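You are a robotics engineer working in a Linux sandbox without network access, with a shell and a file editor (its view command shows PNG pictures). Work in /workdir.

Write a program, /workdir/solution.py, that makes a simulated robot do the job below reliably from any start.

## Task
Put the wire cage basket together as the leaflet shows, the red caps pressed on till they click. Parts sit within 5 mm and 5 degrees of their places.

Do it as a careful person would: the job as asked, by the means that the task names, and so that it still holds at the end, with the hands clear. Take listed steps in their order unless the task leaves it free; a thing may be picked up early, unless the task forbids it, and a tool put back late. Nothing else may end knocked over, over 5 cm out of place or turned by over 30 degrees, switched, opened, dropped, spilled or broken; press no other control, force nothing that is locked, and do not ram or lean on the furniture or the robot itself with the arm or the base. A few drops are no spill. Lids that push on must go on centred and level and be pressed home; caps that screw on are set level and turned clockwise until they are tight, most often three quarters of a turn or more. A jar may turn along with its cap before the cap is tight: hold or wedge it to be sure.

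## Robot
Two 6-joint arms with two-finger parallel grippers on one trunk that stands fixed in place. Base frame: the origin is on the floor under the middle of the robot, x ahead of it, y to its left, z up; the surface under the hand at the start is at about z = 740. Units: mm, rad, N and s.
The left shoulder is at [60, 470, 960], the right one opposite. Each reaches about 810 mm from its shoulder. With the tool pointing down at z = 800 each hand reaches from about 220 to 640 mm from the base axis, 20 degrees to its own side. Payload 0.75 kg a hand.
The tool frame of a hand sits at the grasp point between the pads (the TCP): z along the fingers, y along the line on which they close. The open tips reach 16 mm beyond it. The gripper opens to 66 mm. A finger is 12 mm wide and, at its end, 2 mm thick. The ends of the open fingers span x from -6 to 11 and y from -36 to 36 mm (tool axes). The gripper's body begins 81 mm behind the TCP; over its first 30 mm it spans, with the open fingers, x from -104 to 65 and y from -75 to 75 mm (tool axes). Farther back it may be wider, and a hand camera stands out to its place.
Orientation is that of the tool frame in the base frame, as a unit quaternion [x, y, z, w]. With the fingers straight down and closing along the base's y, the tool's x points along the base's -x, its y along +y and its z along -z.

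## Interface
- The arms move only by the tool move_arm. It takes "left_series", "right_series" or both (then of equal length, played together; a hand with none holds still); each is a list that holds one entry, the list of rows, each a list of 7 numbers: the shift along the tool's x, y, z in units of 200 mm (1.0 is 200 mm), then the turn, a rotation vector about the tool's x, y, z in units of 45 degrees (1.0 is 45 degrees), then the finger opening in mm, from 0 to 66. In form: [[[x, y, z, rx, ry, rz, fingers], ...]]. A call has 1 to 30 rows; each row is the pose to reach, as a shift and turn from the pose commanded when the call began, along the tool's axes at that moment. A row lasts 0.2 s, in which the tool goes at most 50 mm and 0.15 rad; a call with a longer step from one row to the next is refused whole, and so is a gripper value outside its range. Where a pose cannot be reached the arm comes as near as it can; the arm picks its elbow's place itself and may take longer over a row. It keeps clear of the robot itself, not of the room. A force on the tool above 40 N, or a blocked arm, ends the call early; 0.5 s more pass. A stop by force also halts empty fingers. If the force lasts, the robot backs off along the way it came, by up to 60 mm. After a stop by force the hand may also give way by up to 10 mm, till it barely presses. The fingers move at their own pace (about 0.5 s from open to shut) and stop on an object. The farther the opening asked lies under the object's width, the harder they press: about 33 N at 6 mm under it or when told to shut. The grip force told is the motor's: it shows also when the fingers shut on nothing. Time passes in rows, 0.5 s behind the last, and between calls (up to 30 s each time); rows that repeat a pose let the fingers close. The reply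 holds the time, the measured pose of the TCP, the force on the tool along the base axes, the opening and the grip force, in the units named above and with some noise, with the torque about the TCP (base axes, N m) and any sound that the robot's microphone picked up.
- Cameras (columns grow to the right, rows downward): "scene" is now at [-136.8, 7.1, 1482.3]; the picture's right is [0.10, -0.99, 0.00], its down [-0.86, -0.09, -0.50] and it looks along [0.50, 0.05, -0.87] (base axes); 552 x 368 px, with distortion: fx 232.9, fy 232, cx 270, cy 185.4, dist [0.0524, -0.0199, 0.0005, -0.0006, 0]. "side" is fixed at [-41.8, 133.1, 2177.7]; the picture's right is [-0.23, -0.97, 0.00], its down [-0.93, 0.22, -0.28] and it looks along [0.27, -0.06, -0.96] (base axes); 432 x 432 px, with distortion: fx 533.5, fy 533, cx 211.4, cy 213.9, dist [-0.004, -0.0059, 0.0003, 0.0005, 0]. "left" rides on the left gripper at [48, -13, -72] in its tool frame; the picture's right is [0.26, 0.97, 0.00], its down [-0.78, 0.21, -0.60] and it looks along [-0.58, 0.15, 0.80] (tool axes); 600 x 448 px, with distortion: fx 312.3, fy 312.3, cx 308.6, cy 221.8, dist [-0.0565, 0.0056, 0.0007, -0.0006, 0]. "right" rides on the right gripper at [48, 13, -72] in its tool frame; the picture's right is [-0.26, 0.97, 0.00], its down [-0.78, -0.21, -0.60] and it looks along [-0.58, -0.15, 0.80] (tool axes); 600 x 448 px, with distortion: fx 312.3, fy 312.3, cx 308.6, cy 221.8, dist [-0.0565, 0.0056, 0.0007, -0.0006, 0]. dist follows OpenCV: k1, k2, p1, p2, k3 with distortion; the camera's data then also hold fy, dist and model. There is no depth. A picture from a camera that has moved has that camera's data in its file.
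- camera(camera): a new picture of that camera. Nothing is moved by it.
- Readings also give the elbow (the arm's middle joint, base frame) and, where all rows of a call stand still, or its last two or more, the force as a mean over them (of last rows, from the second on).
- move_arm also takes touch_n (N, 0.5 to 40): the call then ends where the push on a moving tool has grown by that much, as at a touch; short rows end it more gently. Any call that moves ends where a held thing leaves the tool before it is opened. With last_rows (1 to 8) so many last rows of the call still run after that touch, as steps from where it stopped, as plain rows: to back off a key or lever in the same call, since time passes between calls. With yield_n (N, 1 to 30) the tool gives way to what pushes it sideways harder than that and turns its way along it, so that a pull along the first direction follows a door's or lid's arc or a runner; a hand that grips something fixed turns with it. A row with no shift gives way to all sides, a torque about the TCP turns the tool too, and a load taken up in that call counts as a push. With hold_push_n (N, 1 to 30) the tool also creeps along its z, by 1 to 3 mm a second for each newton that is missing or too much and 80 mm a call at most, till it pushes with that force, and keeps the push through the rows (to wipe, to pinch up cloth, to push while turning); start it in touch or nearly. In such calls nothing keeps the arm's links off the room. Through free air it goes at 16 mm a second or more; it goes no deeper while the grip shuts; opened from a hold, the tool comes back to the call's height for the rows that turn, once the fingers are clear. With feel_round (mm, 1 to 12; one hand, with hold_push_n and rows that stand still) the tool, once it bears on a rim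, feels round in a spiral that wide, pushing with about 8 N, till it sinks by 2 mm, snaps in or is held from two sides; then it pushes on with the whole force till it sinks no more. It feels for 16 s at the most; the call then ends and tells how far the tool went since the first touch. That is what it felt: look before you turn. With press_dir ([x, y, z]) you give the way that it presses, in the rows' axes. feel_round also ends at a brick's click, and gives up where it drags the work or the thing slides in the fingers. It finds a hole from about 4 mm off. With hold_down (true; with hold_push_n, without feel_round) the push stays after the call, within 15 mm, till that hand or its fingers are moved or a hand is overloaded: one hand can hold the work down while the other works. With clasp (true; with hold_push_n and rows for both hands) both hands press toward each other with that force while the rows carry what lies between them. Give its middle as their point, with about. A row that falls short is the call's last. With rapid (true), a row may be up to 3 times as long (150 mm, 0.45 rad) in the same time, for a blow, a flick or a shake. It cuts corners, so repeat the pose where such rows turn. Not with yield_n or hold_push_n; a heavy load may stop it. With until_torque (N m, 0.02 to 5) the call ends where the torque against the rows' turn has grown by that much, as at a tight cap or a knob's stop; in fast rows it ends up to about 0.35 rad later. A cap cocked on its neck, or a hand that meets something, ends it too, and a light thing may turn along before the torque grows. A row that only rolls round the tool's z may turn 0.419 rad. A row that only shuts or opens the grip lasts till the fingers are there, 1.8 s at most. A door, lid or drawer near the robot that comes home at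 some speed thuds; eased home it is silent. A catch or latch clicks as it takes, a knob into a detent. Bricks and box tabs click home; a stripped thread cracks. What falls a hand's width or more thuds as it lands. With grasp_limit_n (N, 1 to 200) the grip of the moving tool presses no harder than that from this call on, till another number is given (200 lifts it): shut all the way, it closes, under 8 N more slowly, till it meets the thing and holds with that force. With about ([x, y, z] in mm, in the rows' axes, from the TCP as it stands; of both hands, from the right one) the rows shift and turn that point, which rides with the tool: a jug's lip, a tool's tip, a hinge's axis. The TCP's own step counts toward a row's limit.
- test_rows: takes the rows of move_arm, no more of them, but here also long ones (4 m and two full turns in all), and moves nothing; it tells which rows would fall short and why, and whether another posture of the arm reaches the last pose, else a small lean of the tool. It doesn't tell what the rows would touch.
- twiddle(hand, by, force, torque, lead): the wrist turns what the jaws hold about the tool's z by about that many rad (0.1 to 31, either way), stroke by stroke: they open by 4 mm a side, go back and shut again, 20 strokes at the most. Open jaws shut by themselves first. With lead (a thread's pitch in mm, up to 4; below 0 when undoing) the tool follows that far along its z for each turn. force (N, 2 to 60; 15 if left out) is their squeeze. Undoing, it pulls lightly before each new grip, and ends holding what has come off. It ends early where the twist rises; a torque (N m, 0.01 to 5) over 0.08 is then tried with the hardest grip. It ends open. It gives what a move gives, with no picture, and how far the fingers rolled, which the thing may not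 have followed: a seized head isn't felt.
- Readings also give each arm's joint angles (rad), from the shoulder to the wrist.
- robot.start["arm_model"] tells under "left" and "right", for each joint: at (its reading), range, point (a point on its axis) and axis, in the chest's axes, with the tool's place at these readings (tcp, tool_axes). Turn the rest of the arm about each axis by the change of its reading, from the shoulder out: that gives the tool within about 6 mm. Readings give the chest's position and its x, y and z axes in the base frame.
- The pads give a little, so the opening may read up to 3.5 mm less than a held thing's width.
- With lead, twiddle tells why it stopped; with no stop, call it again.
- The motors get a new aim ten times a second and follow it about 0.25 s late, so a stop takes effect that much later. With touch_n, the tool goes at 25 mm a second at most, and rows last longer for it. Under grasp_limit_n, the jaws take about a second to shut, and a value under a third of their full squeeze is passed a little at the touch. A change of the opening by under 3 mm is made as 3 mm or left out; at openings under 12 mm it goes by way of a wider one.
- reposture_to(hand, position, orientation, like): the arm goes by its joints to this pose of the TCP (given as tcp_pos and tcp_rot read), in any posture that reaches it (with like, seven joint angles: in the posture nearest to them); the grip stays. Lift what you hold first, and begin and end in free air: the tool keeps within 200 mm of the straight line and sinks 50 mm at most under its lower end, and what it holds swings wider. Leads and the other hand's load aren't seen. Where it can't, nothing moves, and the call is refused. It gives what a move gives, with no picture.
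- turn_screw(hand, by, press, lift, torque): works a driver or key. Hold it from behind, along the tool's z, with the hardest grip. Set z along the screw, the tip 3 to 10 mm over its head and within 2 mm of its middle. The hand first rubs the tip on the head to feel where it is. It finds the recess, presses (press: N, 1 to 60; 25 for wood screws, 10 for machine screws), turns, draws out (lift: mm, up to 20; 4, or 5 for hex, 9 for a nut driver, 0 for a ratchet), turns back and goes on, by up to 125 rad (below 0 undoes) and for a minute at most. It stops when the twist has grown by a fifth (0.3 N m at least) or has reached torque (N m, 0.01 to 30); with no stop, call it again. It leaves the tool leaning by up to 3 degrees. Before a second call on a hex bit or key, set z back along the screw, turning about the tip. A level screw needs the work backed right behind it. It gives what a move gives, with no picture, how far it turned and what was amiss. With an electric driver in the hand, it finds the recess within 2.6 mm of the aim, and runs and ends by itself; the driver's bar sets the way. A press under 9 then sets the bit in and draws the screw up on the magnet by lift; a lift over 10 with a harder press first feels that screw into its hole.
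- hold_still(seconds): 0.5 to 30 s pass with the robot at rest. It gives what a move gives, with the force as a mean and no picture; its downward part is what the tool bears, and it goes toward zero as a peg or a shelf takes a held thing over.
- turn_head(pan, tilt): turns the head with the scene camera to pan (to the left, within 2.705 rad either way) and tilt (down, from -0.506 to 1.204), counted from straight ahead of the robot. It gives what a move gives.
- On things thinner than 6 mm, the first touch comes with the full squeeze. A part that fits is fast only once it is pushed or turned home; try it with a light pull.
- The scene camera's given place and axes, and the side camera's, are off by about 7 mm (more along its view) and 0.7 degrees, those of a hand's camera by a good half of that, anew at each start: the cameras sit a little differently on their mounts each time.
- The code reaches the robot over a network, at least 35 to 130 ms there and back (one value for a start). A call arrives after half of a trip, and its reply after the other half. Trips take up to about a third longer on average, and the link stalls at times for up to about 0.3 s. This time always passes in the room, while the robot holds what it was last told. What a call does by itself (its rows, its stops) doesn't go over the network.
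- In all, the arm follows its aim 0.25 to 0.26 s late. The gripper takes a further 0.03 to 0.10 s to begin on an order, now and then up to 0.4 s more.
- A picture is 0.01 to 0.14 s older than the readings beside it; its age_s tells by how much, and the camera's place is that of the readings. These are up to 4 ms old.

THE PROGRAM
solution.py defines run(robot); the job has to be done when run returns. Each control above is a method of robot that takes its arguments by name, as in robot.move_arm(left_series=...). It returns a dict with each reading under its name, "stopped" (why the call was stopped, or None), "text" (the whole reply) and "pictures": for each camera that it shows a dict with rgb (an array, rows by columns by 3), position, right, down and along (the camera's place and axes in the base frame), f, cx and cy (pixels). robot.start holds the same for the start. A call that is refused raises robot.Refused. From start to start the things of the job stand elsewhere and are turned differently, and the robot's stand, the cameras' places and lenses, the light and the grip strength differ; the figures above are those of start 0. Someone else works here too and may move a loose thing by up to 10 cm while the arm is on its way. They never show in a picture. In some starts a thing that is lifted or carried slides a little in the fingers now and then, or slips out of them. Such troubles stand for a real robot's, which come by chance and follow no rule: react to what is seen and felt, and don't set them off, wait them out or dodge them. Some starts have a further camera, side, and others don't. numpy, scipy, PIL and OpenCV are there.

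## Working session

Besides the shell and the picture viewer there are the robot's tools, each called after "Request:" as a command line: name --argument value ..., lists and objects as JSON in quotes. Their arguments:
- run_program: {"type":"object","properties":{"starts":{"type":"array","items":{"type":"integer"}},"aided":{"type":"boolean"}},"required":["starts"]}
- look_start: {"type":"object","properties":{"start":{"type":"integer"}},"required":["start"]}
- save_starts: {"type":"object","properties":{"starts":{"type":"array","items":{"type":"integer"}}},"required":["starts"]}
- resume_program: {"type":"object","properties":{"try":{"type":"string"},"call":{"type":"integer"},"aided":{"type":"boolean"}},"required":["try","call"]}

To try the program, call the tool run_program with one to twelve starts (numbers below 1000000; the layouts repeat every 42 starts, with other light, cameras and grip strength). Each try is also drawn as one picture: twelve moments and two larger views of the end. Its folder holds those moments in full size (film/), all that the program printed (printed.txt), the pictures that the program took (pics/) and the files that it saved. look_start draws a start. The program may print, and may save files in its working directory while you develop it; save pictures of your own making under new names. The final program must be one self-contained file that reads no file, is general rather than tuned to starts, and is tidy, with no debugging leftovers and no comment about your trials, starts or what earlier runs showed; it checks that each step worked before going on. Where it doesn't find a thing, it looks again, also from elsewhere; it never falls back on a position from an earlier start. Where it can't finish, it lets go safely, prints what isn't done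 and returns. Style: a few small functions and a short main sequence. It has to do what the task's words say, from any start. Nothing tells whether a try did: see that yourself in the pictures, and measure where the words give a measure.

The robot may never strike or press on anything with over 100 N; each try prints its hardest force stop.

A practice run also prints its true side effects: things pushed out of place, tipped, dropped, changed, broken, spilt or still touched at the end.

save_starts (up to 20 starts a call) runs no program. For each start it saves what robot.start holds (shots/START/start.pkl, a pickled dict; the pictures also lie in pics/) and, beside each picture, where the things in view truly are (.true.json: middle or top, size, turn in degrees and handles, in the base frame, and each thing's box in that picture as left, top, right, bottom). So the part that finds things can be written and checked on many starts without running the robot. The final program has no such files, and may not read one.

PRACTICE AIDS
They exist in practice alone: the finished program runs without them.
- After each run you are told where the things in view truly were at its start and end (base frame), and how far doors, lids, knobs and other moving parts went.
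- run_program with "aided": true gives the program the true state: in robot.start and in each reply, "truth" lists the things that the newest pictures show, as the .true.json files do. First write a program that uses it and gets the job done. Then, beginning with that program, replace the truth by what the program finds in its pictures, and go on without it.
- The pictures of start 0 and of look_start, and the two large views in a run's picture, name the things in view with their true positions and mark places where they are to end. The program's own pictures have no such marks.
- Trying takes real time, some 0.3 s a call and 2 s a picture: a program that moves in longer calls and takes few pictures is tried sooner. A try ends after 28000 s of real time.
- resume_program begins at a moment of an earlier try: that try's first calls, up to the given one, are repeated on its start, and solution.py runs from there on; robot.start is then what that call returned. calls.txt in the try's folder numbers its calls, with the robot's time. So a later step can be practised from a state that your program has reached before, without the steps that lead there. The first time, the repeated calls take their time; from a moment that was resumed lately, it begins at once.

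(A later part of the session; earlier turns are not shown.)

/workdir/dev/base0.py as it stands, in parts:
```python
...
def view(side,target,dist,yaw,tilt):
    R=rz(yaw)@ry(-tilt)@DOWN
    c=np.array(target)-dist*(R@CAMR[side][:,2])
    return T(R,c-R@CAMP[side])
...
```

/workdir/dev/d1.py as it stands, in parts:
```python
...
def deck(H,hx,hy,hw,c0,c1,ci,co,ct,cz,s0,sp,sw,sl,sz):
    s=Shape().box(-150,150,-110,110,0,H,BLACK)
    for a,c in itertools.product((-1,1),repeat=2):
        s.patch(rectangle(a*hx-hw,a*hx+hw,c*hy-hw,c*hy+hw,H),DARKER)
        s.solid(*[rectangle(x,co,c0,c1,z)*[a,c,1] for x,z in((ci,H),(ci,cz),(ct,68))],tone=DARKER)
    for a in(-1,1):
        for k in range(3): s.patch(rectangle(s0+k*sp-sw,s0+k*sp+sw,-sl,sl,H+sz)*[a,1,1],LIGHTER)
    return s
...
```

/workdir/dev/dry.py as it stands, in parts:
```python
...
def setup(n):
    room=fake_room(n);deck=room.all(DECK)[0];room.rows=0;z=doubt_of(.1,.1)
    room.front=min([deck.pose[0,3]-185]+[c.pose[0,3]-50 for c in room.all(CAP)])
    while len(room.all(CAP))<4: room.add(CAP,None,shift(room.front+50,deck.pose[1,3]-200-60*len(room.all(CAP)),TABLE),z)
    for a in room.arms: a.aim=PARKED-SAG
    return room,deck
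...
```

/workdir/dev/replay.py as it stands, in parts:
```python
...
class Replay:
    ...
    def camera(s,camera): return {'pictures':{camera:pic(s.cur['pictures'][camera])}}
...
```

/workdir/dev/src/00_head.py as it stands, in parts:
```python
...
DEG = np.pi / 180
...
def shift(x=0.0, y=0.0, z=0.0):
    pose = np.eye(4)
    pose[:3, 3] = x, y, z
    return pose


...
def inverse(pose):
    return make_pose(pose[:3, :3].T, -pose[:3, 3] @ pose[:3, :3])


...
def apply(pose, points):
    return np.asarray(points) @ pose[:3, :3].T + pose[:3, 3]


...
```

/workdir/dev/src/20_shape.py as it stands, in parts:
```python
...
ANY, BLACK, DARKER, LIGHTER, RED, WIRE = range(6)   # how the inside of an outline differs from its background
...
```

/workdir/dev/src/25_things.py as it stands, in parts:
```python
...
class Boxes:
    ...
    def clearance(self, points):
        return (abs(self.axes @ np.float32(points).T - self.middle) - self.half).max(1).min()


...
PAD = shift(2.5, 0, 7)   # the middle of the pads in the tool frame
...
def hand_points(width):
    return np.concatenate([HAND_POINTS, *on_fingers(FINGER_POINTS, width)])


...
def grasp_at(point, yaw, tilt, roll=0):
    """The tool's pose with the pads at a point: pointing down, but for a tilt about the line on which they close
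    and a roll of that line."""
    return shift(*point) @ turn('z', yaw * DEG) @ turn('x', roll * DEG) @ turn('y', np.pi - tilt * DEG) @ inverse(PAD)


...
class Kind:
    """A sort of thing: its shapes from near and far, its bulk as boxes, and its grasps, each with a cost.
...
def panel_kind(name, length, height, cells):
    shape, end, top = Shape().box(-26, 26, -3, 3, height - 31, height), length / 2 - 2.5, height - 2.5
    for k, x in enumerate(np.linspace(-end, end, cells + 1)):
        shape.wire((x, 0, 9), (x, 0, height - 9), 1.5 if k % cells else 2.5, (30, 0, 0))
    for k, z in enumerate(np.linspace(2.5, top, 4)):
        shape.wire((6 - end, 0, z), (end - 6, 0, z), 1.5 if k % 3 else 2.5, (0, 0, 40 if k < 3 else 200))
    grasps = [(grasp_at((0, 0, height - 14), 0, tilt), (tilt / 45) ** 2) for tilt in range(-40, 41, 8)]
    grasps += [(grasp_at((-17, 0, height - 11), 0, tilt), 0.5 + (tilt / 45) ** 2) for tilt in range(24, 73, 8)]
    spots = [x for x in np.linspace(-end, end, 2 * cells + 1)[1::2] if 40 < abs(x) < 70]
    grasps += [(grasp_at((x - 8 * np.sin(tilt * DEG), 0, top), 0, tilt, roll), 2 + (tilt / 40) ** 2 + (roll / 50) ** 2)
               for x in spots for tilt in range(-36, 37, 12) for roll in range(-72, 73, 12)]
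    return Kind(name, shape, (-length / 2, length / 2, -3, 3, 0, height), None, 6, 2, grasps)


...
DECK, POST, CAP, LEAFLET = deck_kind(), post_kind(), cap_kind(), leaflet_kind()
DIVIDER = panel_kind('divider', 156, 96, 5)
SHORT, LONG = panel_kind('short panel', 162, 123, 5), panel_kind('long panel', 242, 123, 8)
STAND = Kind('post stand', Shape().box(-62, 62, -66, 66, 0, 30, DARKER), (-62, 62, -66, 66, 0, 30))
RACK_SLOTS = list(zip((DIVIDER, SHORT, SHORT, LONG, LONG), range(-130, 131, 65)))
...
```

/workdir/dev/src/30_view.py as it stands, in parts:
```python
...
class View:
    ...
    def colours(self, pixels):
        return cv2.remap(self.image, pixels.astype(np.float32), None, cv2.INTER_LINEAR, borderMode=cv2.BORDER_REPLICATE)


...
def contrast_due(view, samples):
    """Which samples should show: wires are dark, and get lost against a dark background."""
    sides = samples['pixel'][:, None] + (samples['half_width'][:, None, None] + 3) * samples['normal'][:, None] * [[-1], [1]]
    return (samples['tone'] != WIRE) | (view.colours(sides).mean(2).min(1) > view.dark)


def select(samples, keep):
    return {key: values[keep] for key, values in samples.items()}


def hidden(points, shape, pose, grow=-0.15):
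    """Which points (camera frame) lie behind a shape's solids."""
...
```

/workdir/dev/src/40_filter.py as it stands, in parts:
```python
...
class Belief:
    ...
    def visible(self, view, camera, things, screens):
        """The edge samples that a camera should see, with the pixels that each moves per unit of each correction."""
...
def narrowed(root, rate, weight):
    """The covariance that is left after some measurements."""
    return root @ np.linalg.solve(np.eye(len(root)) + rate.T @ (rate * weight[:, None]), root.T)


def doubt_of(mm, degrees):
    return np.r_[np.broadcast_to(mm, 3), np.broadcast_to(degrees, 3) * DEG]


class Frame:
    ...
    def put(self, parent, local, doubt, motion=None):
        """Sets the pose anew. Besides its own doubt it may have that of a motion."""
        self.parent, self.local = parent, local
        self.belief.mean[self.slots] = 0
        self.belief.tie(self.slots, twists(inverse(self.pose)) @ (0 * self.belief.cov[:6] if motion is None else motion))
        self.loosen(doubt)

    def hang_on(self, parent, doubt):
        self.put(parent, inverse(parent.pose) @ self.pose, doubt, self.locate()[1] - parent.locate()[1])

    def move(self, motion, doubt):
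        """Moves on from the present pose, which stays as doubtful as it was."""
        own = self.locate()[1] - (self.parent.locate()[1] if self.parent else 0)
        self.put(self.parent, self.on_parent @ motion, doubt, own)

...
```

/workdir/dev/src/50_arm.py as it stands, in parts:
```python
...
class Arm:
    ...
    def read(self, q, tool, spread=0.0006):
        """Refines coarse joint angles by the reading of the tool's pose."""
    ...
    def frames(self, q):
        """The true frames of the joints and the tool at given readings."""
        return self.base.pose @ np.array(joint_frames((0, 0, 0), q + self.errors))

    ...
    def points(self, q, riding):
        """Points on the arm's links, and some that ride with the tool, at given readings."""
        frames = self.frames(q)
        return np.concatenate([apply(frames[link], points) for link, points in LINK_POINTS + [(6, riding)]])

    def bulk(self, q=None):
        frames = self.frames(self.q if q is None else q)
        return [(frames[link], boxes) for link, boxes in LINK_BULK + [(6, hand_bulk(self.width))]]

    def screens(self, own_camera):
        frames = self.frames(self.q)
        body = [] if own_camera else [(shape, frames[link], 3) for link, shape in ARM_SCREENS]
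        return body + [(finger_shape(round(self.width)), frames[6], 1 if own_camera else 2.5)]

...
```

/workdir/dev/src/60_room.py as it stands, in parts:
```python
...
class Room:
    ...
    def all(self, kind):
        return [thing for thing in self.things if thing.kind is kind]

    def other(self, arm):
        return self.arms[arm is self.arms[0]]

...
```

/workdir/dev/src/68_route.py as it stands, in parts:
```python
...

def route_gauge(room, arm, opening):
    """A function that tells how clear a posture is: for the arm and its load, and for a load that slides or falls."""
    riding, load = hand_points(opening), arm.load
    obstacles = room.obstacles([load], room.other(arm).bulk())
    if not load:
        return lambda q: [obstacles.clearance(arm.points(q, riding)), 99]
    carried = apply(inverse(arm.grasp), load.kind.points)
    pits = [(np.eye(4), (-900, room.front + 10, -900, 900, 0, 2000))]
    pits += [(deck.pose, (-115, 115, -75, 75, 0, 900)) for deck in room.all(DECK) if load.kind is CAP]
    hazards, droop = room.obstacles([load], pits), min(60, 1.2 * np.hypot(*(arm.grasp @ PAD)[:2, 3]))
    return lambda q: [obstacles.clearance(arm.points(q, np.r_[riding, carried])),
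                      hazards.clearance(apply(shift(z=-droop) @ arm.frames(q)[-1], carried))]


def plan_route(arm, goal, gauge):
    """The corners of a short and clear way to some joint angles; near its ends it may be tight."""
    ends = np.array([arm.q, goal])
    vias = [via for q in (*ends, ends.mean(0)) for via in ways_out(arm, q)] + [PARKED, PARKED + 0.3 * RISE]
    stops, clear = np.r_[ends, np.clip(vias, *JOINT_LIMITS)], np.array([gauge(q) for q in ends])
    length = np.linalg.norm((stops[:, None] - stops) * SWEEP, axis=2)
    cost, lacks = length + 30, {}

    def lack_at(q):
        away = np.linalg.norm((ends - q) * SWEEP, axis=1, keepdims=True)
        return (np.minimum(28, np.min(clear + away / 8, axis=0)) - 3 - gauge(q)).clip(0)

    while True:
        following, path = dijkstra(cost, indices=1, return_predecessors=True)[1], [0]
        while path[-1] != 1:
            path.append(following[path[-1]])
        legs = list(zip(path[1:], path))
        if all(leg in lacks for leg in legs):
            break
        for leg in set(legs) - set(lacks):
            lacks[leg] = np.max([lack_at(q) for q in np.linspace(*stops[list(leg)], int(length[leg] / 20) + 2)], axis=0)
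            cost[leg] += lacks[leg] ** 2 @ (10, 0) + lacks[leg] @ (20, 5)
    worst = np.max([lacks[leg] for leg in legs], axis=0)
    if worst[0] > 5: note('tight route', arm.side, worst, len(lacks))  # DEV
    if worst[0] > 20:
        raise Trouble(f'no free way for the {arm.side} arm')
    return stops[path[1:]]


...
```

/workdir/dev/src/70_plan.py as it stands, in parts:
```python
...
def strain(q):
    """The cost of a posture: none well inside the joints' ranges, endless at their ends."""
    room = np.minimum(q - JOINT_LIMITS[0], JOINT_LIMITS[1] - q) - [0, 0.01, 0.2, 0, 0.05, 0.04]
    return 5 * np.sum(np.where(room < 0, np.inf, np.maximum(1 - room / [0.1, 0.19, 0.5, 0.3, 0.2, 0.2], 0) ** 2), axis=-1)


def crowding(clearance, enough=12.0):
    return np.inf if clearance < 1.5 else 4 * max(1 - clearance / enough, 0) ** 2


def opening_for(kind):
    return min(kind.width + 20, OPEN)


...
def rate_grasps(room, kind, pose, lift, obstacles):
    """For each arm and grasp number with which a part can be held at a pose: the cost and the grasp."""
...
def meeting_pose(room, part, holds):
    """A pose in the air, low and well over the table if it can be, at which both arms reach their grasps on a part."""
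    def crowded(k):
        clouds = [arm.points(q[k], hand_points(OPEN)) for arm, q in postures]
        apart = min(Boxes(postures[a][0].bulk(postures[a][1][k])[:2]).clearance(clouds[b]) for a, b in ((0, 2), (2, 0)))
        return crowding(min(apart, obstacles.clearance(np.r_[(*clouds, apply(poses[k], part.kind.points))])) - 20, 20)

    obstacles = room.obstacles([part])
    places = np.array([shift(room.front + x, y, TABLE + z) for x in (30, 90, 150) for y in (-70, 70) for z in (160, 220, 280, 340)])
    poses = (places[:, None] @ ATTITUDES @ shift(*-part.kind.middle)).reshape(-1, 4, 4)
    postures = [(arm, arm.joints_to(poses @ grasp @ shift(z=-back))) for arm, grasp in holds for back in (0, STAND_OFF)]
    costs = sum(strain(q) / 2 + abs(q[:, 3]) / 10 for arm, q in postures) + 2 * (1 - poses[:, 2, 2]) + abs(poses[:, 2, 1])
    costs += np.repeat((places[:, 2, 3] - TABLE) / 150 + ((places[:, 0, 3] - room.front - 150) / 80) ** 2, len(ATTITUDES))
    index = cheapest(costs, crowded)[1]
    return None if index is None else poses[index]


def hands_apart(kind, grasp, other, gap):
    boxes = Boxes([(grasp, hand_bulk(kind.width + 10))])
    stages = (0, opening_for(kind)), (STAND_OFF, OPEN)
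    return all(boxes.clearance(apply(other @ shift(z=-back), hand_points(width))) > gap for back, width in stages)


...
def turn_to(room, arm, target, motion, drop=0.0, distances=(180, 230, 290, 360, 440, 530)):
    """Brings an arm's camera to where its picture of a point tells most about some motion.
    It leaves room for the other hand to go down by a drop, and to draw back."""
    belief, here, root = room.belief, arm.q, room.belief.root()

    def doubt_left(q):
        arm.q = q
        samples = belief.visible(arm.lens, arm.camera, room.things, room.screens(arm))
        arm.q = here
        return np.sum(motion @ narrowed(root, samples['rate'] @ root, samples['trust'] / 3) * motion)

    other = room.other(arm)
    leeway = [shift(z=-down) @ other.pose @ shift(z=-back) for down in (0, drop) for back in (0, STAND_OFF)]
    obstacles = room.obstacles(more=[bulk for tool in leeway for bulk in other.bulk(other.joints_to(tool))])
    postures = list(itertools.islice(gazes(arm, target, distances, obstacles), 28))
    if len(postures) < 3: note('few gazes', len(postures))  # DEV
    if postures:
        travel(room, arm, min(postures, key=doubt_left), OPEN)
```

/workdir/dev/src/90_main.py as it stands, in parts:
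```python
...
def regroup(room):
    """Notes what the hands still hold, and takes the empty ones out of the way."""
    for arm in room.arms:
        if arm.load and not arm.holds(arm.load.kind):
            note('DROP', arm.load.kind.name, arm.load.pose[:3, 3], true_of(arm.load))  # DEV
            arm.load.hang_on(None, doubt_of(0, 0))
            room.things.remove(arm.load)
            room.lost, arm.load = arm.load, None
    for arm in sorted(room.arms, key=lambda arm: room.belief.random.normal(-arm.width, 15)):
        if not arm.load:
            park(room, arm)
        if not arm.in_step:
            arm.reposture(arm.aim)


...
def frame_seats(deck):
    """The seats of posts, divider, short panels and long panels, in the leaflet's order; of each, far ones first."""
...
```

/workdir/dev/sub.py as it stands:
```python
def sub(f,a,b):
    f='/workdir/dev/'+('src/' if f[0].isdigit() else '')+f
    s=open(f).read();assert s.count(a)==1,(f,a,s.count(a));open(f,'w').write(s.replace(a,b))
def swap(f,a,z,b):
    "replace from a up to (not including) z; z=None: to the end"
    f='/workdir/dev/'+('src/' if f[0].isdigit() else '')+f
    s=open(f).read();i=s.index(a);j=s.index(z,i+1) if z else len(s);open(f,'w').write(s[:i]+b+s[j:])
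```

```bash
cd /workdir/dev; cat hooks.py build.py sub.py s2.py lg.sh lib.py dry.py; ls ../runs | tail -30; df -h /workdir | tail -1
```

```text
import pickle,time,traceback
np.set_printoptions(suppress=True,linewidth=200,precision=1)
_S={'t':0,'n':0,'log':None,'truth':[],'pic':0}
def note(*a):
    print(f"[{_S['n']} {_S['t']:.0f}s]",*[f'{x:.2f}' if isinstance(x,float) else x for x in a],file=_S['log'],flush=True)
class _Tap:
    def __init__(s,r): s.r=r;s.start=r.start;s.Refused=r.Refused;s.f=open('replies.pkl','wb');pickle.dump(r.start,s.f)
    def __getattr__(s,name):
        def call(**kw):
            try: r=getattr(s.r,name)(**kw)
            except s.Refused as e:
                note('REFUSED',name,e);pickle.dump((name,kw,str(e)),s.f);raise
            _S['n']+=1;_S['t']=r.get('time',_S['t'])
            if 'truth' in r: _S['truth']=r['truth']['things'] if isinstance(r['truth'],dict) else r['truth']
            d=dict(r);d['pictures']={c:{**p,'rgb':cv2.imencode('.png',p['rgb'],[cv2.IMWRITE_PNG_COMPRESSION,1])[1]} for c,p in r.get('pictures',{}).items()}
            pickle.dump((name,kw,d),s.f);s.f.flush()
            extra=[l for l in r['text'].split('\n') if l.split(':')[0] not in s.start and 'joints allow' not in l and 'mean force' not in l and l!='taken']
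            if extra: note('!!',name,extra)
            return r
        return call
def true_of(thing):
    c=apply(thing.pose,thing.kind.middle);key=thing.kind.name.split()[0]
    key={'post':'corner post' if thing.kind is POST else 'stand','panel':'rack'}.get(key,key)
    T=[t for t in _S['truth'] if key in t['name']]
    if not T: return ''
    t=min(T,key=lambda t:np.linalg.norm(t['centre']-c));return f"est-true {c-t['centre']} yaw {t['yaw']} tilt {t['tilt']}"
_run=run
def run(robot):
    _S['log']=open('log.txt','w');t0=time.time();c0=time.process_time()
    try: _run(_Tap(robot))
    except Exception:
        note(traceback.format_exc());print(traceback.format_exc()[-100:])
    note('END wall',time.time()-t0,'cpu',time.process_time()-c0)
def describe(g):
    p=(g@PAD)[:3,3];return f"at {p[0]:.0f},{p[2]:.0f} lean {np.arccos(-g[2,2].clip(-1,1))/DEG:.0f} roll {np.arcsin(g[2,1])/DEG:.0f} tilt {-np.arcsin(g[2,0])/DEG:.0f}"
def _overlay(view,samples,fit,name):
    im=np.ascontiguousarray((255*(view.image[:,:,::-1]/255).clip(0,1)**0.7).astype('u1'))
    for k,(p,n) in enumerate(zip(samples['pixel'],samples['normal'])):
        t=n[::-1]*[-1,1]*0.6
        cv2.line(im,tuple(((p-t)*16).astype(int)),tuple(((p+t)*16).astype(int)),(0,255,0) if fit[k]>0.3 else (0,0,255),1,cv2.LINE_AA,4)
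    cv2.imwrite(name,im)
_observe=Belief.observe
def _obs(s,view,camera,things,screens):
    before=[t.pose for t in things];s.last=None
    r=_observe(s,view,camera,things,screens)
    if _S.get('quiet'): return r
    who=camera.parent.side if camera.parent else 'head'
    note('  look',who,f'm{s.last[3]:.0f}' if s.last else '',' '.join(f"{t.kind.name.split()[-1][:2] if 'panel' not in t.kind.name[1:] else t.kind.name[:2]}{k}:{r[t][0]:.0f}/{r[t][1]*100:.0f}"+(f'(d{d:.0f})' if (d:=np.linalg.norm(t.pose[:3,3]-before[k][:3,3]))>2.5 else '') for k,t in enumerate(things) if r[t][0]>=12))
    if s.last and _S.get('draw',1): _overlay(view,s.last[0],s.last[2],f"o{_S['n']:04}.jpg")
    return r
Belief.observe=_obs
_choose=Room.choose
def _ch(*a,**k):
    _S['quiet']=1
    try: return _choose(*a,**k)
    finally: _S['quiet']=0
Room.choose=_ch
import sys,glob,re
mode=sys.argv[1];extra=sys.argv[2:]
s=''.join(open(f).read() for f in sorted(glob.glob('/workdir/dev/src/*.py')))
if mode=='final':
    s=''.join(l for l in s.splitlines(True) if not l.rstrip().endswith('# DEV')).rstrip()+'\n'
else:
    for f in extra: s+='\n'+open(f).read()
    s+='\n'+open('/workdir/dev/hooks.py').read()
compile(s,'solution.py','exec')
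open('/workdir/solution.py','w').write(s);print(len(s.splitlines()),'lines')
def sub(f,a,b):
    f='/workdir/dev/'+('src/' if f[0].isdigit() else '')+f
    s=open(f).read();assert s.count(a)==1,(f,a,s.count(a));open(f,'w').write(s.replace(a,b))
def swap(f,a,z,b):
    "replace from a up to (not including) z; z=None: to the end"
    f='/workdir/dev/'+('src/' if f[0].isdigit() else '')+f
    s=open(f).read();i=s.index(a);j=s.index(z,i+1) if z else len(s);open(f,'w').write(s[:i]+b+s[j:])
import sys,glob,re
for f in sorted(glob.glob(f'/workdir/runs/{sys.argv[1]}*/log.txt')):
    o=[];L=open(f).read().splitlines()
    for k,l in enumerate(L):
        m=re.match(r'\[(\d+) (\d+)s\] (.*)',l)
        if not m:
            if re.match(r'[A-Za-z_.]+(Error|Trouble|Refused)|Trouble',l): o.append(' EXC '+l[:90])
            continue
        n,t,s=m.groups()
        if s.startswith('plan handover'): o.append('H')
        elif s.startswith('plan relay'): o.append('R')
        elif s.startswith('plan '): o.append(' '+s[5])
        elif s.startswith('placed'): o.append('.')
        elif s.startswith('wiggle'): o.append(f'~{n}')
        elif s.startswith('chose') and int(n)>40: o.append(f'({n}c{s.split()[1]}{s.split()[3][:2]})')
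        elif s.startswith(('TROUBLE','DROP','REFUSED','few','LOST')): o.append(f'[{n} {s.replace("TROUBLE the ","")[:60]}]')
        elif s.startswith('!!') and 'snap' not in s and 'stopped' not in s and 'camera' not in s: o.append(f'<{n} {s[12:60]}>')
        elif s.startswith(('DONE','END')): o.append(f' {s[:4]}'+(f'{n} {t}s cpu{float(s.split()[-1]):.0f}' if s[0]=='E' else ''))
    print(f.split('/')[-2][4:],''.join(o))
#!/bin/bash
# lg.sh run a b
awk -F'[][ ]' -v a=$2 -v b=$3 '$2>=a && $2<=b' /workdir/runs/$1/log.txt | cut -c1-${4:-170}
import glob,pickle,sys,time,os
sys.path.insert(0,'/workdir/dev')
for f in sorted(glob.glob('/workdir/dev/src/*.py')): exec(compile(open(f).read(),f,'exec'))
from mont import mont
np.set_printoptions(suppress=True,linewidth=200,precision=1)
def note(*a): print(*a)
def load(run):
    f=open(f'/workdir/runs/{run}/replies.pkl','rb');start=pickle.load(f);C=[]
    while True:
        try: C.append(pickle.load(f))
        except Exception: break
    return start,C
def pic(p): return {**p,'rgb':cv2.imdecode(p['rgb'],1)} if p['rgb'].ndim<3 else p
def rectify(view,pose,xr,yr,res=0.25,plane='xy',off=0):
    X,Y=np.meshgrid(np.arange(*xr,res),np.arange(yr[1],yr[0],-res))
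    P=np.stack({'xy':[X,Y,X*0+off],'xz':[X,X*0+off,Y],'yz':[X*0+off,X,Y]}[plane],-1)
    px=view.project(apply(pose,P))
    return view.colours(px)[:,:,::-1]*view.shows(px)[...,None]
def grid(im,xr,yr,res,st=20):
    im=np.ascontiguousarray(im.clip(0,255).astype('u1'))
    for x in range(int(np.ceil(xr[0]/st)*st),xr[1],st):
        cv2.putText(im,str(x),(int((x-xr[0])/res),10),0,.35,(0,255,255))
        for y in range(int(np.ceil(yr[0]/st)*st),yr[1],st):
            cv2.circle(im,(int((x-xr[0])/res),int((yr[1]-y)/res)),1,(0,255,255),-1);cv2.putText(im,str(y),(0,int((yr[1]-y)/res)),0,.35,(0,255,255))
    return im
def overlay(view,samples,fit=None,sc=1,gamma=0.7):
    im=(255*(view.image[:,:,::-1]/255).clip(0,1)**gamma).astype('u1')
    im=cv2.resize(im,None,fx=sc,fy=sc,interpolation=cv2.INTER_CUBIC)
    for k,(p,n) in enumerate(zip(samples['pixel'],samples['normal'])):
        t=n[::-1]*[-1,1]*1.2
        c=(255,255,0) if fit is None else (0,255,0) if fit[k]>0.3 else (0,0,255)
        cv2.line(im,tuple((((p-t+.5)*sc-.5)*16).astype(int)),tuple((((p+t+.5)*sc-.5)*16).astype(int)),c,1,cv2.LINE_AA,4)
    return im
def tool(l,c): return make_pose(Rotation.from_quat(l[c+'_tcp_rot']).as_matrix(),l[c+'_tcp_pos'])
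"""dry run of all planning: python3 dry.py [-v] layouts"""
exec(open('/workdir/dev/plantest.py').read().split("if __name__")[0])
truths=lambda n:pickle.load(open('/workdir/dev/layouts.pkl','rb'))[n]
V='-v' in sys.argv;L=[]
def describe(g):
    p=(g@PAD)[:3,3];return f"{p[0]:.0f},{p[2]:.0f}/{np.arccos(-g[2,2].clip(-1,1))/DEG:.0f}"
def true_of(t): return ''
def note(*a):
    if V and a[0][0]!=' ' and a[0] not in('hover','entered','placed','gripped'): print(*a)
    if a[0]=='plan': L.append(f" {a[1][0]}{a[2]:.0f}{'w' if abs(int(a[4].split(',')[0]))>20 else '^' if ',125' in a[4] else ''}")
    if a[0]=='plan handover': L.append('H')
    if a[0]=='few gazes': L.append(f'(g{a[1]})')
    if a[0]=='plan relay': L.append('R')
    if a[0]=='tight route': L.append(f'(t{a[2][0]:.0f})')
    if a[0]=='TROUBLE': L.append(f'[{a[1]}]');raise KeyError
def send(s,aims,opening=None):
    s.opening=float(s.opening if opening is None else opening);s.aim=aims[-1];s.q=s.q+np.sign(d:=s.aim+SAG-s.q)*(abs(d)-FRICTION).clip(0);s.width=s.opening or KIND.width;s.room.rows+=len(aims)+3
Arm.send=send;Arm.reposture=lambda *a:None
def press(s,*a,**k): s.room.snaps+=1
Arm.press=press
Room.picture=lambda s,a=None:(None,None);Room.study=lambda s,*a:{t:(99,1) for t in s.things};Room.choose=lambda *a:None;Room.take=lambda *a:None
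Fake.hold_still=lambda *a,**k:None;Fake.Refused=OSError
def loose_parts(room,kind): P=[p for p in room.all(kind) if p not in room.seated.values()];return [p for p in P if kind is CAP and p.parent] or P
def setup(n):
    room=fake_room(n);deck=room.all(DECK)[0];room.rows=0;z=doubt_of(.1,.1)
    room.front=min([deck.pose[0,3]-185]+[c.pose[0,3]-50 for c in room.all(CAP)])
    while len(room.all(CAP))<4: room.add(CAP,None,shift(room.front+50,deck.pose[1,3]-200-60*len(room.all(CAP)),TABLE),z)
    for a in room.arms: a.aim=PARKED-SAG
    return room,deck
if __name__=='__main__':
 for n in [int(x) for x in sys.argv[1:] if x!='-v']:
    t=time.time();L.clear()
    try:
        room,deck=setup(n)
        for seat in frame_seats(deck): KIND=seat.kind;fill(room,seat)
        for seat in cap_seats(room.all(POST)): KIND=CAP;fill(room,seat)
    except (KeyError,IndexError) as e: L.append(repr(e))
    print(n,''.join(L),f'| {room.rows/5:.0f}s cpu{time.time()-t:.0f}',flush=True)
009_start3
010_start1
010_start25
011_start1
012_start1
012_start10
012_start15
012_start2
012_start22
012_start6
013_start1
013_start20
014_start0
014_start1
014_start20
014_start3
015_start0
015_start11
015_start3
015_start5
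015_start7
015_start9
016_start0
016_start10
016_start14
016_start21
016_start3
016_start30
016_start36
016_start9
/dev/vda        252G  3.7G   78G   5% /
```

View /workdir/start0/pics/000_scene.png

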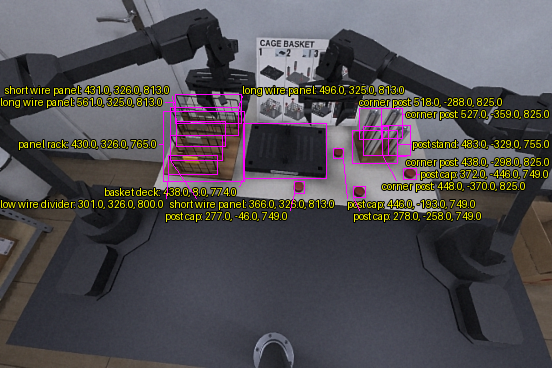

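```bash
cd /workdir/dev; for r in 012 013 014 015 016; do python3 s2.py $r; done; cat plantest.py | head -40
```

```text
start1  END 37 64s cpu6
start10  END 38 66s cpu6
start15  END 37 65s cpu7
start2  END 38 66s cpu6
start22  END 37 63s cpu6
start6  END 37 62s cpu6
start1  p. p. p. p. d. s. s. l. l. END 439 682s cpu25
start20  p. p. p. p. d EXC KeyError: 'left_mean force' END 267 425s cpu15
start0  END 47 78s cpu5
start1  END 74 214s cpu6
start20  END 75 213s cpu6
start3  END 74 216s cpu6
start0  pH. p. p. p[181 right arm was stopped: stopped in row 13 (right hand): the h] END 181 306s cpu22
start11  pH. p. p. p. d. s[250 deck is not where it should be] END 250 429s cpu31
start3  pH. p. p. p. d. s. a[302 hands cannot pass the short panel on] END 302 516s cpu37
start5  p. pH. p. p. d. sH(249c6sh)[249 short panel has moved]H(253c4sh)[253 short panel has moved]H(257c5sh)(259c5sh). s. l. l. c. a[482 TROUBLE no free spot on the table for a cap] END 482 852s cpu64
start7  p. pH. p(147c6po). p. d. s. s. l(347c8lo). l. c. c. c. a[560 TROUBLE no free spot on the table for a cap] END 560 884s cpu69
start9  p. p. p. p[159 right arm was stopped: stopped in row 4 (right hand): the he] END 159 278s cpu20
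start0  pH. p. p. p. d. s. sH(297c21sh)[297 short panel has slid in the fingers](301c16sh)[301 short panel has slid in the fingers](305c17sh)[305 short panel has slid in the fingers][309 short panel is not where it should be][328 TROUBLE out of the left arm's reach][332 short panel is not where it should be](336c1sh)[336 short panel is not where it should be]H(340c14sh)[340 short panel has slid in the fingers]H(344c22sh)[344 short panel is not where it should be](348c10sh)[348 short panel has slid in the fingers]H(352c5sh)[352 short panel has slid in the fingers]H(356c7sh)[356 short panel has slid in the fingers]H(360c6sh)[360 short panel has slid in the fingers]H(364c5sh)[364 short panel has slid in the fingers]H(368c18sh)[368 short panel has slid in the fingers] END 368 827s cpu172
start10  p. pH. p. p~195. d. sH(265c8sh)[265 short panel has slid in the fingers]H(269c7sh)[269 short panel has slid in the fingers]H. sH(335c17sh)[335 short panel has slid in the fingers]. lH(387c5lo)[387 long panel has slid in the fingers]H(393c5lo)[393 long panel has slid in the fingers]H. l[456 deck is not where it should be]. c. c. c.[614 hands cannot bring a cap to its place][615 hands cannot bring a cap to its place] c. DONE END 649 1220s cpu173
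start14  p. pH(88c6po). p(137c5po). pH. d. s[256 left arm was stopped: stopped in row 4 (left hand): the held][256 DROP short panel [495.8 369.1 769.6] est-true [ 0.3  3.4 18.] EXC AttributeError: 'NoneType' object has no attribute 'pose' END 256 444s cpu49
start21  p. pH. p. p. d. s. s. l. l. c[432 cap is not where it should be] cR c. c~528. c. c. DONE END 614 1084s cpu128
start3  p. pH. p. p. d. sH[271 short panel has slid in the fingers]. s. l[356 long panel has slid in the fingers]. l. c. c. c. c. DONE END 585 1092s cpu143
start30  p~72. pH. p. pH. d. sH. s. l. l. c. cR c. c. c. DONE END 625 1104s cpu129
start36  pHHH~112[118 post did not go in]HH~172. p~215. pH(240c6po). p. d. s. sH(415c6sh)[415 short panel has slid in the fingers]H(419c8sh)[419 short panel has slid in the fingers]H(423c6sh)[423 short panel has slid in the fingers]H(427c6sh)[427 short panel has slid in the fingers]H. lH~536. l. c. cR c. c~731[737 cap did not go in]~751[757 cap did not go in]. c~811. DONE END 822 1551s cpu201
start9  p. p. p. p. d~215. s. sH(288c3sh)[288 short panel has slid in the fingers]H(292c6sh)[292 short panel has slid in the fingers]H. l. l. c. c. c. c. DONE END 580 1056s cpu127
exec(open('/workdir/dev/lib.py').read())
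import json
class Fake:
    def __init__(s,n): s.start=pickle.load(open(f'/workdir/shots/{n}/start.pkl','rb'))
def truths(n):
    o={}
    for f in glob.glob(f'/workdir/shots/{n}/**/*.true.json',recursive=True):
        t=json.load(open(f));t=t['things'] if isinstance(t,dict) else t
        for x in t: o[x['name'],tuple(x['centre'])]=x
    return list(o.values())
def fake_room(n):
    room=Room(Fake(n));T=truths(n);z=doubt_of(0.1,0.1)
    for t in T:
        P=shift(*t['centre'][:2],TABLE)@turn('z',t.get('yaw',0)*DEG)
        for key,kind in (('deck',DECK),('stand',STAND),('rack',RACK),('post cap',CAP)):
            if key in t['name']: room.add(kind,None,P,z)
        if t['name']=='leaflet': room.add(LEAFLET,None,P@shift(0,-96,0),z);room.wall=t['centre'][0]+90
    for s in room.all(STAND):
        for sx,sy in CORNERS: room.add(POST,s,shift(36*sx,40*sy,8),z)
    for s in room.all(RACK):
        for k,y in RACK_SLOTS: room.add(k,s,shift(0,y,12),z)
    if not room.all(LEAFLET): room.wall=950
    for a in room.arms: a.q=PARKED
    return room
if __name__=='__main__':
  print([len(k.grasps) for k in (POST,CAP,DIVIDER,SHORT,LONG)])
  def show(room,part,pose,lift):
    out=[]
    for a in room.arms:
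        R=rate_grasps(room,a,part,pose,lift);c=[r[0]+g[1] for r,g in zip(R,part.kind.grasps)];k=np.argmin(c);g=part.kind.grasps[k][0]
        out.append('   -   ' if c[k]==np.inf else f"{c[k]:3.0f}{'w' if abs((g@PAD)[0,3])>20 else '/'}{np.arccos(-g[2,2])/DEG:<3.0f}")
    return ''.join(out)+'|'
  for n in map(int,sys.argv[1:]):
    t=time.time();room=fake_room(n);deck=room.all(DECK)[0];z=doubt_of(.1,.1);s=''
    far=lambda L:sorted(L,key=lambda l:-(deck.pose@l)[0,3])
    for kind,lift,seats in ((POST,35,[shift(128*a,88*b,10) for a,b in CORNERS]),(DIVIDER,50,[shift(0,0,32)@turn('z',np.pi/2)]),(SHORT,137,[shift(a,0,32)@turn('z',np.pi/2) for a in (-128,128)]),(LONG,137,[shift(0,a,32) for a in (-88,88)])):
        for k,l in enumerate(far(seats)):
            p=room.add(kind,deck,l,z)
            if k<2: s+=show(room,p,p.pose,lift)
        s+='|'
```

```bash
cd /workdir/dev; export OMP_NUM_THREADS=1 OPENBLAS_NUM_THREADS=1; cat t3.py; python3 t3.py 016 | grep -v "at -\?0," | cut -c1-200
```

```text
"for each panel grasp: grasp, greatest commanded tilt of the panel on each long move, and true vs rigid tilt after it"
exec(open('/workdir/dev/lib.py').read())
import re
for d in sorted(glob.glob(f'/workdir/runs/{sys.argv[1]}*')):
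    s,C=load(d.split('/')[-1]);last=None
    for l in open(d+'/log.txt'):
        m=re.match(r'\[(\d+) \d+s\] (.*)',l)
        if not m: continue
        n,t=int(m[1]),m[2]
        if t.startswith('plan '): last=t
        if t.startswith('gripped') and float(t.split()[1])<7:
            side='left' if 'left' in last else 'right';T0=tool(C[n-1][2],side);o=[];T=T0;up=T0[2,:3]
            for k in range(n,min(n+22,len(C))):
                c,kw,r=C[k]
                if c!='move_arm' or side+'_series' not in kw: continue
                rows=kw[side+'_series'][0]
                if rows[0][6]>0: break
                T1=tool(r,side)
                if len(rows)>7:
                    mx=max(np.arccos(((T@from_step(np.array(w[:6])*doubt_of(200,45)))[2,:3]@up).clip(-1,1))/DEG for w in rows)
                    tr=r['truth'];tr=tr['things'] if isinstance(tr,dict) else tr;tr=[x for x in tr if 'wire' in x['name']]
                    x=min(tr,key=lambda x:np.linalg.norm(x['centre']-T1[:3,3]+[0,0,50]))
                    o.append(f"{k+1}:^{mx:.0f} {np.arccos((T1[2,:3]@up).clip(-1,1))/DEG:.0f}/{x['tilt']}")
                T=T1
            g=re.search(r'at (\S+) lean \d+ (roll \S+ tilt \S+)',last)
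            if abs(int(g[1].split(',')[0]))>20 or '-a' in sys.argv: print(d[-7:],last.split()[1][:5],g[1],g[2],t.split()[1],' | '.join(o[:4]))
_start0 short 63,120 roll -60 tilt 0 3.90 294:^78 78/39 | 295:^78 2/40 | 299:^26 23/26
start10 divid 65,94 roll 36 tilt -28 4.10 220:^9 2/0
start10 short -66,120 roll 0 tilt 24 4.10 263:^5 2/26 | 267:^26 26/9
start10 long 43,120 roll 12 tilt 12 4.20 385:^32 33/12 | 389:^32 31/41 | 390:^51 49/9 | 395:^49 45/1
start10 hando -44,120 roll -72 tilt 0 4.20 407:^1 2/2
start10 long -48,120 roll -36 tilt -19 4.20 454:^6 3/1
start14 short 63,120 roll 0 tilt 0 4.10 
start21 long 46,120 roll 36 tilt -10 4.20 356:^3 5/0
_start3 short 66,120 roll 0 tilt -24 3.90 253:^12 0/13
_start3 long -49,120 roll -24 tilt -32 4.20 354:^5 4/6
start30 short 63,120 roll -60 tilt 0 1.80 266:^71 71/73 | 267:^70 27/28
start30 long -48,120 roll -36 tilt -19 4.00 374:^4 3/0
start30 long -44,120 roll 12 tilt 0 4.00 417:^4 2/0
start36 short -66,120 roll 0 tilt 24 4.10 413:^27 27/22 | 421:^46 45/19 | 429:^52 35/1
start36 hando 48,120 roll -48 tilt 16 4.10 507:^29 29/1
start36 long -44,120 roll -36 tilt 0 2.30 562:^6 4/1
_start9 short 66,120 roll 0 tilt -24 4.00 285:^23 9/41 | 286:^7 3/39 | 290:^31 30/11
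_start9 long -49,120 roll 36 tilt 28 4.30 353:^3 2/2
```

```bash
cd /workdir/dev; export OMP_NUM_THREADS=1 OPENBLAS_NUM_THREADS=1; cp -r src old/src016
cat > /tmp/e.py <<'EOF'
from sub import *
swap('25_things.py',"    grasps = [(grasp_at((0, 0, height - 14)","    return Kind(name, shape",'''    grasps = [(grasp_at((0, 0, height - 14), 0, tilt), (tilt / 45) ** 2) for tilt in range(-64, 65, 8)]
    grasps += [(grasp_at((17 * side, 0, height - 12), 0, -side * tilt), 0.5 + (tilt / 45) ** 2)
               for side in (-1, 1) for tilt in range(-24, 81, 8)]
    for x, roll in itertools.product(np.linspace(-end, end, 2 * cells + 1)[1::2], range(-72, 73, 12)):
        lever = abs(x) * np.cos(roll * DEG) * length * height / 30000   # held by its top wire, its weight may swing it
        grasps += [(grasp_at((x - 8 * np.sin(tilt * DEG), 0, top), 0, tilt, roll), 2 + (lever / 30) ** 4 + (tilt / 40) ** 2 + (roll / 50) ** 2)
                   for tilt in range(-36, 37, 12) if 40 < abs(x) < 70 and lever < 41]
''')
swap('40_filter.py',"    def hang_on(","    def move(","")
sub('90_main.py',"arm.load.hang_on(None, doubt_of(0, 0))","arm.load.put(None, arm.load.pose, doubt_of(0, 0))")
swap('30_view.py','    """Which samples should show',"def select",'''    """Which samples should show: wires and dark things get lost against a dark background."""
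    sides = samples['pixel'][:, None] + (samples['half_width'][:, None, None] + 3) * samples['normal'][:, None] * [[-1], [1]]
    light = np.sum(view.colours(sides).mean(2) > view.dark, axis=1)
    return np.isin(samples['tone'], (ANY, RED)) | (light > (samples['tone'] == WIRE))


''')
sub('70_plan.py',"return 5 * np.sum(np.where(room < 0, np.inf, np.maximum(1 - room / [0.1, 0.19, 0.5, 0.3, 0.2, 0.2], 0) ** 2), axis=-1)",
 "return 9 * np.sum(np.where(room < 0, np.inf, np.maximum(1 - room / [0.1, 0.19, 0.5, 0.4, 0.3, 0.3], 0) ** 3), axis=-1)")
swap('70_plan.py',"def crowding","def opening_for",'''def crowding(clearance, enough=16.0):
    return np.inf if clearance < 1.5 else 12 * max(1 - clearance / enough, 0) ** 3


''')
sub('70_plan.py',"    costs = sum(strain(q) / 2 + abs(q[:, 3]) / 10 for arm, q in postures) + 2 * (1 - poses[:, 2, 2]) + abs(poses[:, 2, 1])\n",
"""    costs = sum(strain(q) / 2 + abs(q[:, 3]) / 10 + abs(q - arm.q).sum(1) / 25 for arm, q in postures)
    costs += (6 if part.kind in PANELS else 2) * (1 - poses[:, 2, 2] + abs(poses[:, 2, 1]) / 2)
""")
sub('25_things.py',"STAND = Kind(","PANELS = DIVIDER, SHORT, LONG\nSTAND = Kind(")
swap('68_route.py',"def route_gauge","def plan_route",'''def route_gauge(room, arm, opening):
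    """A function that tells how clear a posture is: for the arm and its load, and for a load that slides or falls."""
    riding, load = hand_points(opening), arm.load
    obstacles = room.obstacles([load], room.other(arm).bulk())
    if not load:
        return lambda q: [obstacles.clearance(arm.points(q, riding)), 99]
    held = inverse(arm.grasp)
    riding = np.r_[riding, apply(held, load.kind.points)]
    pits = [(np.eye(4), (-900, room.front + 10, -900, 900, 0, 2000))]
    pits += [(deck.pose, (-115, 115, -75, 75, 0, 900)) for deck in room.all(DECK) if load.kind is CAP]
    hazards, droop = room.obstacles([load], pits), min(60, 1.2 * np.hypot(*(arm.grasp @ PAD)[:2, 3]))

    def gauge(q):
        pose = shift(z=-droop) @ arm.frames(q)[-1] @ held
        upright = 50 - np.arccos(min(pose[2, 2], 1)) / DEG * (load.kind in PANELS)
        return [obstacles.clearance(arm.points(q, riding)), min(hazards.clearance(apply(pose, load.kind.points)), upright)]

    return gauge


''')
swap('70_plan.py',"    def doubt_left","    other = room.other(arm)",'''    def doubt_left(q):
        arm.q = q
        samples = belief.visible(arm.lens, arm.camera, room.things, room.screens(arm))
        before_deck = hidden(9 * samples['point'], DECK.far, inverse(arm.camera.pose) @ room.all(DECK)[0].pose)
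        samples, arm.q = select(samples, ~before_deck | (samples['tone'] != WIRE)), here
        of_load = np.array([thing is other.load for thing in room.things])[samples['thing']]
        shown = 300 + of_load * samples['weight'] @ np.sqrt(samples['point'][:, 2])
        return np.sum(motion @ narrowed(root, samples['rate'] @ root, samples['trust'] / 3) * motion) / shown ** 2

''')
EOF
PYTHONPATH=. python3 /tmp/e.py; sed -i 's/>20 else .^. if/>30 else "^" if/; s/"^" if .,125. in a\[4\] else ..}")/'"'^' if ',125' in a[4] else ''}\")/" dry.py; grep -n "a\[0\]=='plan'" dry.py
(python3 dry.py $(seq 0 19) > /tmp/d1.txt 2>&1 &  python3 dry.py $(seq 20 39) > /tmp/d2.txt 2>&1; wait); cat /tmp/d1.txt /tmp/d2.txt
```

```text
10:    if a[0]=='plan': L.append(f" {a[1][0]}{a[2]:.0f}{'w' if abs(int(a[4].split(',')[0]))>30 else '^' if ',125' in a[4] else ''}")
Still running in the background as job /tmp/bash_jobs.1000/f24d2c26ca20 (pid 4595).
```

```bash
cat /tmp/d1.txt /tmp/d2.txt
```

```text
0  p8^H p0(t6) p0 p0(t5) d0 s0 s9wH l6w l1 c9 c9 c9 c7 | 686s cpu51
/workdir/dev/src/70_plan.py:148: RuntimeWarning: invalid value encountered in sqrt
  shown = 300 + of_load * samples['weight'] @ np.sqrt(samples['point'][:, 2])
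1  p1 p8^H p0 p3 d2 s10H s0 l3 l1 c8 c10 c9 c9 | 656s cpu48
2 [the hands cannot bring a post to its place]KeyError() | 0s cpu6
3  p8H p0(t7) p0 p0(t7) d1 s0 s9wH l6w l1 c9 c11 c7 c9 | 673s cpu43
4  p8^H p0(t7) p0 p0(t7) d1 s0 s9wH l6w l1 c11 c10 c8 c11 | 685s cpu50
5  p2^ p4^ p0 p1 d0 s10H s0 l2 l1 c12 c10 c9 c7 | 655s cpu41
6  p2 p8H(t6) p0 p0 d0 s2 s0 l5w l1 c37R c3 c10 c40R c4 c17 | 749s cpu49
7  p8H p1 p5^ p0 d0 s0 s10wH l5w l1 c8 c12 c7 c9 | 672s cpu40
8  p8^H(t6) p1 p4^ p0(t7) d3 s9wH s1 l10w l2 c9 c9 c9 c7 | 671s cpu46
9  p2 p0(t7) p0 p0(t7) d2 s0 s9wH l8w l2 c9 c9 c7 c9 | 644s cpu40
10  p1 p12H p1 p2 d8w s9wH s9 l15wH l4w c10 c9 c9 c20 | 709s cpu43
11  p8H p0(t6) p1 p0 d2 s0 s10wH l5w l2 c7 c37R c4 c9 c7 | 697s cpu46
12  p8^H p1 p0 p0 d1 s0 s10wH l5w l2 c9 c15 c7 c10 | 678s cpu46
20  p0 p8^H p0 p0 d3 s9wH s0 l10H l2 c10 c9 c8 c7 | 704s cpu47
21  p0 p8H p0(t7) p0(t6) d0 s10 s0 l4w l1 c37R c3 c9 c9 c7 | 704s cpu55
22  p8H p9H p8H(t6) p0 d0 s0 s5 l5w l4w c9 c9 c9 c10 | 677s cpu36
23  p8^H p1 p0 p0(t7)(t5) d1 s0 s9wH l5w l2 c7(t5) c10 c7 c9 | 679s cpu46
24  p8H p1 p8H p0 d0 s0 s11w l5w l1 c7 c10 c8 c9 | 667s cpu43
25  p8H p1 p0 p0 d2 s1 s9wH l8w l2 c9 c10 c7 c9 | 690s cpu43
26  p0 p9H p0(t6) p1 d4 s9wH s1 l11H l4w c9 c10 c10 c13 | 694s cpu44
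27  p8^H p0 p3 p0(t5) d1 s0 s10wH l5w l1 c7 c12 c7 c9 | 674s cpu43
28  p1 p0(t7) p0 p0(t6) d4w s1 s9wH l10H l2 c9 c9 c7 c7 | 664s cpu43
29  p1 p0 p8H(t7) p0(t7) d1 s0 s2 l2 l1 c7(t5) c10 c7 c9 | 642s cpu42
30  p3 p8^H p1 p8^H d0 s14H s0 l5w l1 c9 c39R c3 c10 c10 | 713s cpu39
31  p0 p8^H p0(t8) p0 d2 s9wH s0 l5w l2 c9(t8) c9 c9 c7 | 663s cpu44
32  p0 p8^H p0(t7)(t6) p0 d0 s9wH s0 l2 l1 c9 c9 c9[the hands cannot bring a cap to its place]KeyError() | 640s cpu47
```

```bash
cd /workdir/dev; export OMP_NUM_THREADS=1 OPENBLAS_NUM_THREADS=1; tail -7 /tmp/d1.txt; tail -7 /tmp/d2.txt
cat > /tmp/q.py <<'EOF'
exec(open('/workdir/dev/dry.py').read().split("if __name__=='__main__'")[0])
def d(g):
    p=(g@PAD)[:3,3];return f"x{p[0]:.0f} roll{np.arcsin(g[2,1])/DEG:.0f} from{np.arctan2(-g[0,2],-g[2,2])/DEG:.0f} cam{'+' if g[0,0]*-g[2,2]>0 else '-'}"
for n in (0,9):
    room,deck=setup(n)
    S=frame_seats(deck)
    for s,p in zip(S[:4],room.all(POST)): p.put(deck,s.local,doubt_of(0,0))
    room.all(DIVIDER)[0].put(deck,S[4].local,doubt_of(0,0))
    seat=min(S[5:7],key=lambda s:s.pose[1,3])
    puts=rate_grasps(room,SHORT,seat.pose,139,room.obstacles())
    for a in room.arms: print('put',a.side,[(round(c,1),d(g)) for k,(c,g) in sorted(puts.items(),key=lambda e:e[1][0]) if k[0] is a][:5])
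    p=room.all(SHORT)[1]
    picks=rate_grasps(room,SHORT,p.pose,50,room.obstacles([p]))
    P=[(c,g) for k,(c,g) in picks.items() if abs((g@PAD)[0,3])<20 and k[0].side=='left'];Q=[(c,g) for k,(c,g) in puts.items() if abs((g@PAD)[0,3])<20 and k[0].side=='right']
    for gap in (14,11,8):
        o=sorted([(c+c2,d(g),d(t@h)) for c,g in P for c2,h in Q for t in SHORT.twins if c+c2<9 and hands_apart(SHORT,g,t@h,gap)])
        print(gap,len(o),o[:4])
EOF
python3 /tmp/q.py | sed 's/np.float64//g'
```

```text
13  p8^H p0 p2 p2^ d0 s0 s9w l5w l1 c8 c37R c3 c7 c9 | 690s cpu40
14  p5^ p9H p0 p7H d2 s16H s1 l11w l4w c9 c39R c4 c11 c12 | 718s cpu36
15  p8H p0 p0(t6) p0(t5) d0 s12 s0 l1 l5w c9 c10 c7 c10 | 645s cpu45
16  p0 p6^ p0(t7)(t7) p0(t7) d4w s9wH s0 l7w l2 c9 c10 c8 c9 | 654s cpu41
17  p7^ p8^H p1 p9^H d0 s11w s0 l6w l4w c9 c7 c10 c9 | 642s cpu33
18  p8^H p0 p6^ p0 d0 s0 s10wH l5w l1 c12 c37R c3 c7 c9 | 725s cpu43
19  p8^H p1 p1 p0 d2 s0 s9wH l8w l4w c7 c37R c4 c7 c9 | 699s cpu36
33  p9^H p0 p0 p0(t6) d4w s4 s9wH l10H l4w c9 c10 c7[the hands cannot bring a cap to its place]KeyError() | 690s cpu42
34  p0 p8H p0(t5) p0 d1 s9wH s0 l6w l1 c37R c3 c9 c9 c7 | 716s cpu51
35  p0 p8H p0(t7) p1 d1 s9wH s0 l7w l2 c37R c4 c9 c9 c7 | 686s cpu45
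36 [the hands cannot bring a post to its place]KeyError() | 0s cpu6
37  p0 p4^ p0(t5) p0 d1 s10H s0 l2 l1 c37R c3 c9 c9 c7 | 705s cpu50
38  p8H p2^ p0 p0 d2 s0 s9wH l8w l2 c10 c9 c9 c19 | 661s cpu42
39  p4^ p0(t6) p0(t5) p0(t6)(t7) d2 s16wH s1 l2 l9H c8 c9 c7 c9 | 683s cpu39
put left [((8.7), 'x-61 roll-60 from23 cam-'), ((11.7), 'x-63 roll-60 from-0 cam-'), ((12.3), 'x-63 roll-48 from-0 cam-')]
put right [((0.0), 'x0 roll0 from-8 cam+'), ((0.0), 'x0 roll0 from-8 cam-'), ((0.1), 'x0 roll0 from-16 cam+'), ((0.1), 'x0 roll0 from-16 cam-'), ((0.3), 'x0 roll0 from-24 cam+')]
14 3 [((8.709706872068805), 'x-17 roll0 from-80 cam+', 'x17 roll0 from24 cam+'), ((8.969126581512851), 'x-17 roll0 from-80 cam+', 'x17 roll0 from24 cam-'), ((8.969126581512851), 'x-17 roll0 from-80 cam-', 'x17 roll0 from24 cam-')]
11 51 [((2.2641975308641973), 'x17 roll0 from48 cam-', 'x-17 roll0 from-16 cam+'), ((2.4222222222222225), 'x17 roll0 from48 cam-', 'x-17 roll0 from-24 cam-'), ((2.6816419316662685), 'x-17 roll0 from-48 cam-', 'x17 roll0 from24 cam-'), ((2.6816419316662685), 'x17 roll0 from48 cam-', 'x-17 roll0 from-24 cam+')]
8 88 [((1.8838196263453106), 'x17 roll0 from24 cam-', 'x-17 roll0 from-32 cam-'), ((2.074567901234568), 'x17 roll0 from40 cam-', 'x-17 roll0 from-24 cam-'), ((2.105054194246545), 'x17 roll0 from32 cam-', 'x-17 roll0 from-32 cam-'), ((2.2641975308641973), 'x17 roll0 from48 cam-', 'x-17 roll0 from-16 cam+')]
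put left []
put right [((0.0), 'x0 roll0 from-0 cam-'), ((0.0), 'x0 roll0 from8 cam-'), ((0.0), 'x0 roll0 from-8 cam-'), ((0.1), 'x0 roll0 from-16 cam+'), ((0.1), 'x0 roll0 from-16 cam-')]
14 3 [((8.709672539793415), 'x-17 roll0 from-80 cam+', 'x17 roll0 from24 cam+'), ((8.96909224923746), 'x-17 roll0 from-80 cam+', 'x17 roll0 from24 cam-'), ((8.97033398379508), 'x-17 roll0 from-80 cam-', 'x17 roll0 from24 cam-')]
11 51 [((2.2641975308641973), 'x-17 roll0 from-48 cam+', 'x17 roll0 from16 cam-'), ((2.4222222222222225), 'x-17 roll0 from-48 cam+', 'x17 roll0 from24 cam+'), ((2.6816419316662685), 'x-17 roll0 from-48 cam+', 'x17 roll0 from24 cam-'), ((2.6816419316662685), 'x-17 roll0 from-48 cam-', 'x17 roll0 from24 cam-')]
8 88 [((1.8838196263453106), 'x-17 roll0 from-24 cam+', 'x17 roll0 from32 cam+'), ((2.074567901234568), 'x-17 roll0 from-40 cam+', 'x17 roll0 from24 cam+'), ((2.105054194246545), 'x-17 roll0 from-32 cam+', 'x17 roll0 from32 cam+'), ((2.2641975308641973), 'x-17 roll0 from-48 cam+', 'x17 roll0 from16 cam-')]
```

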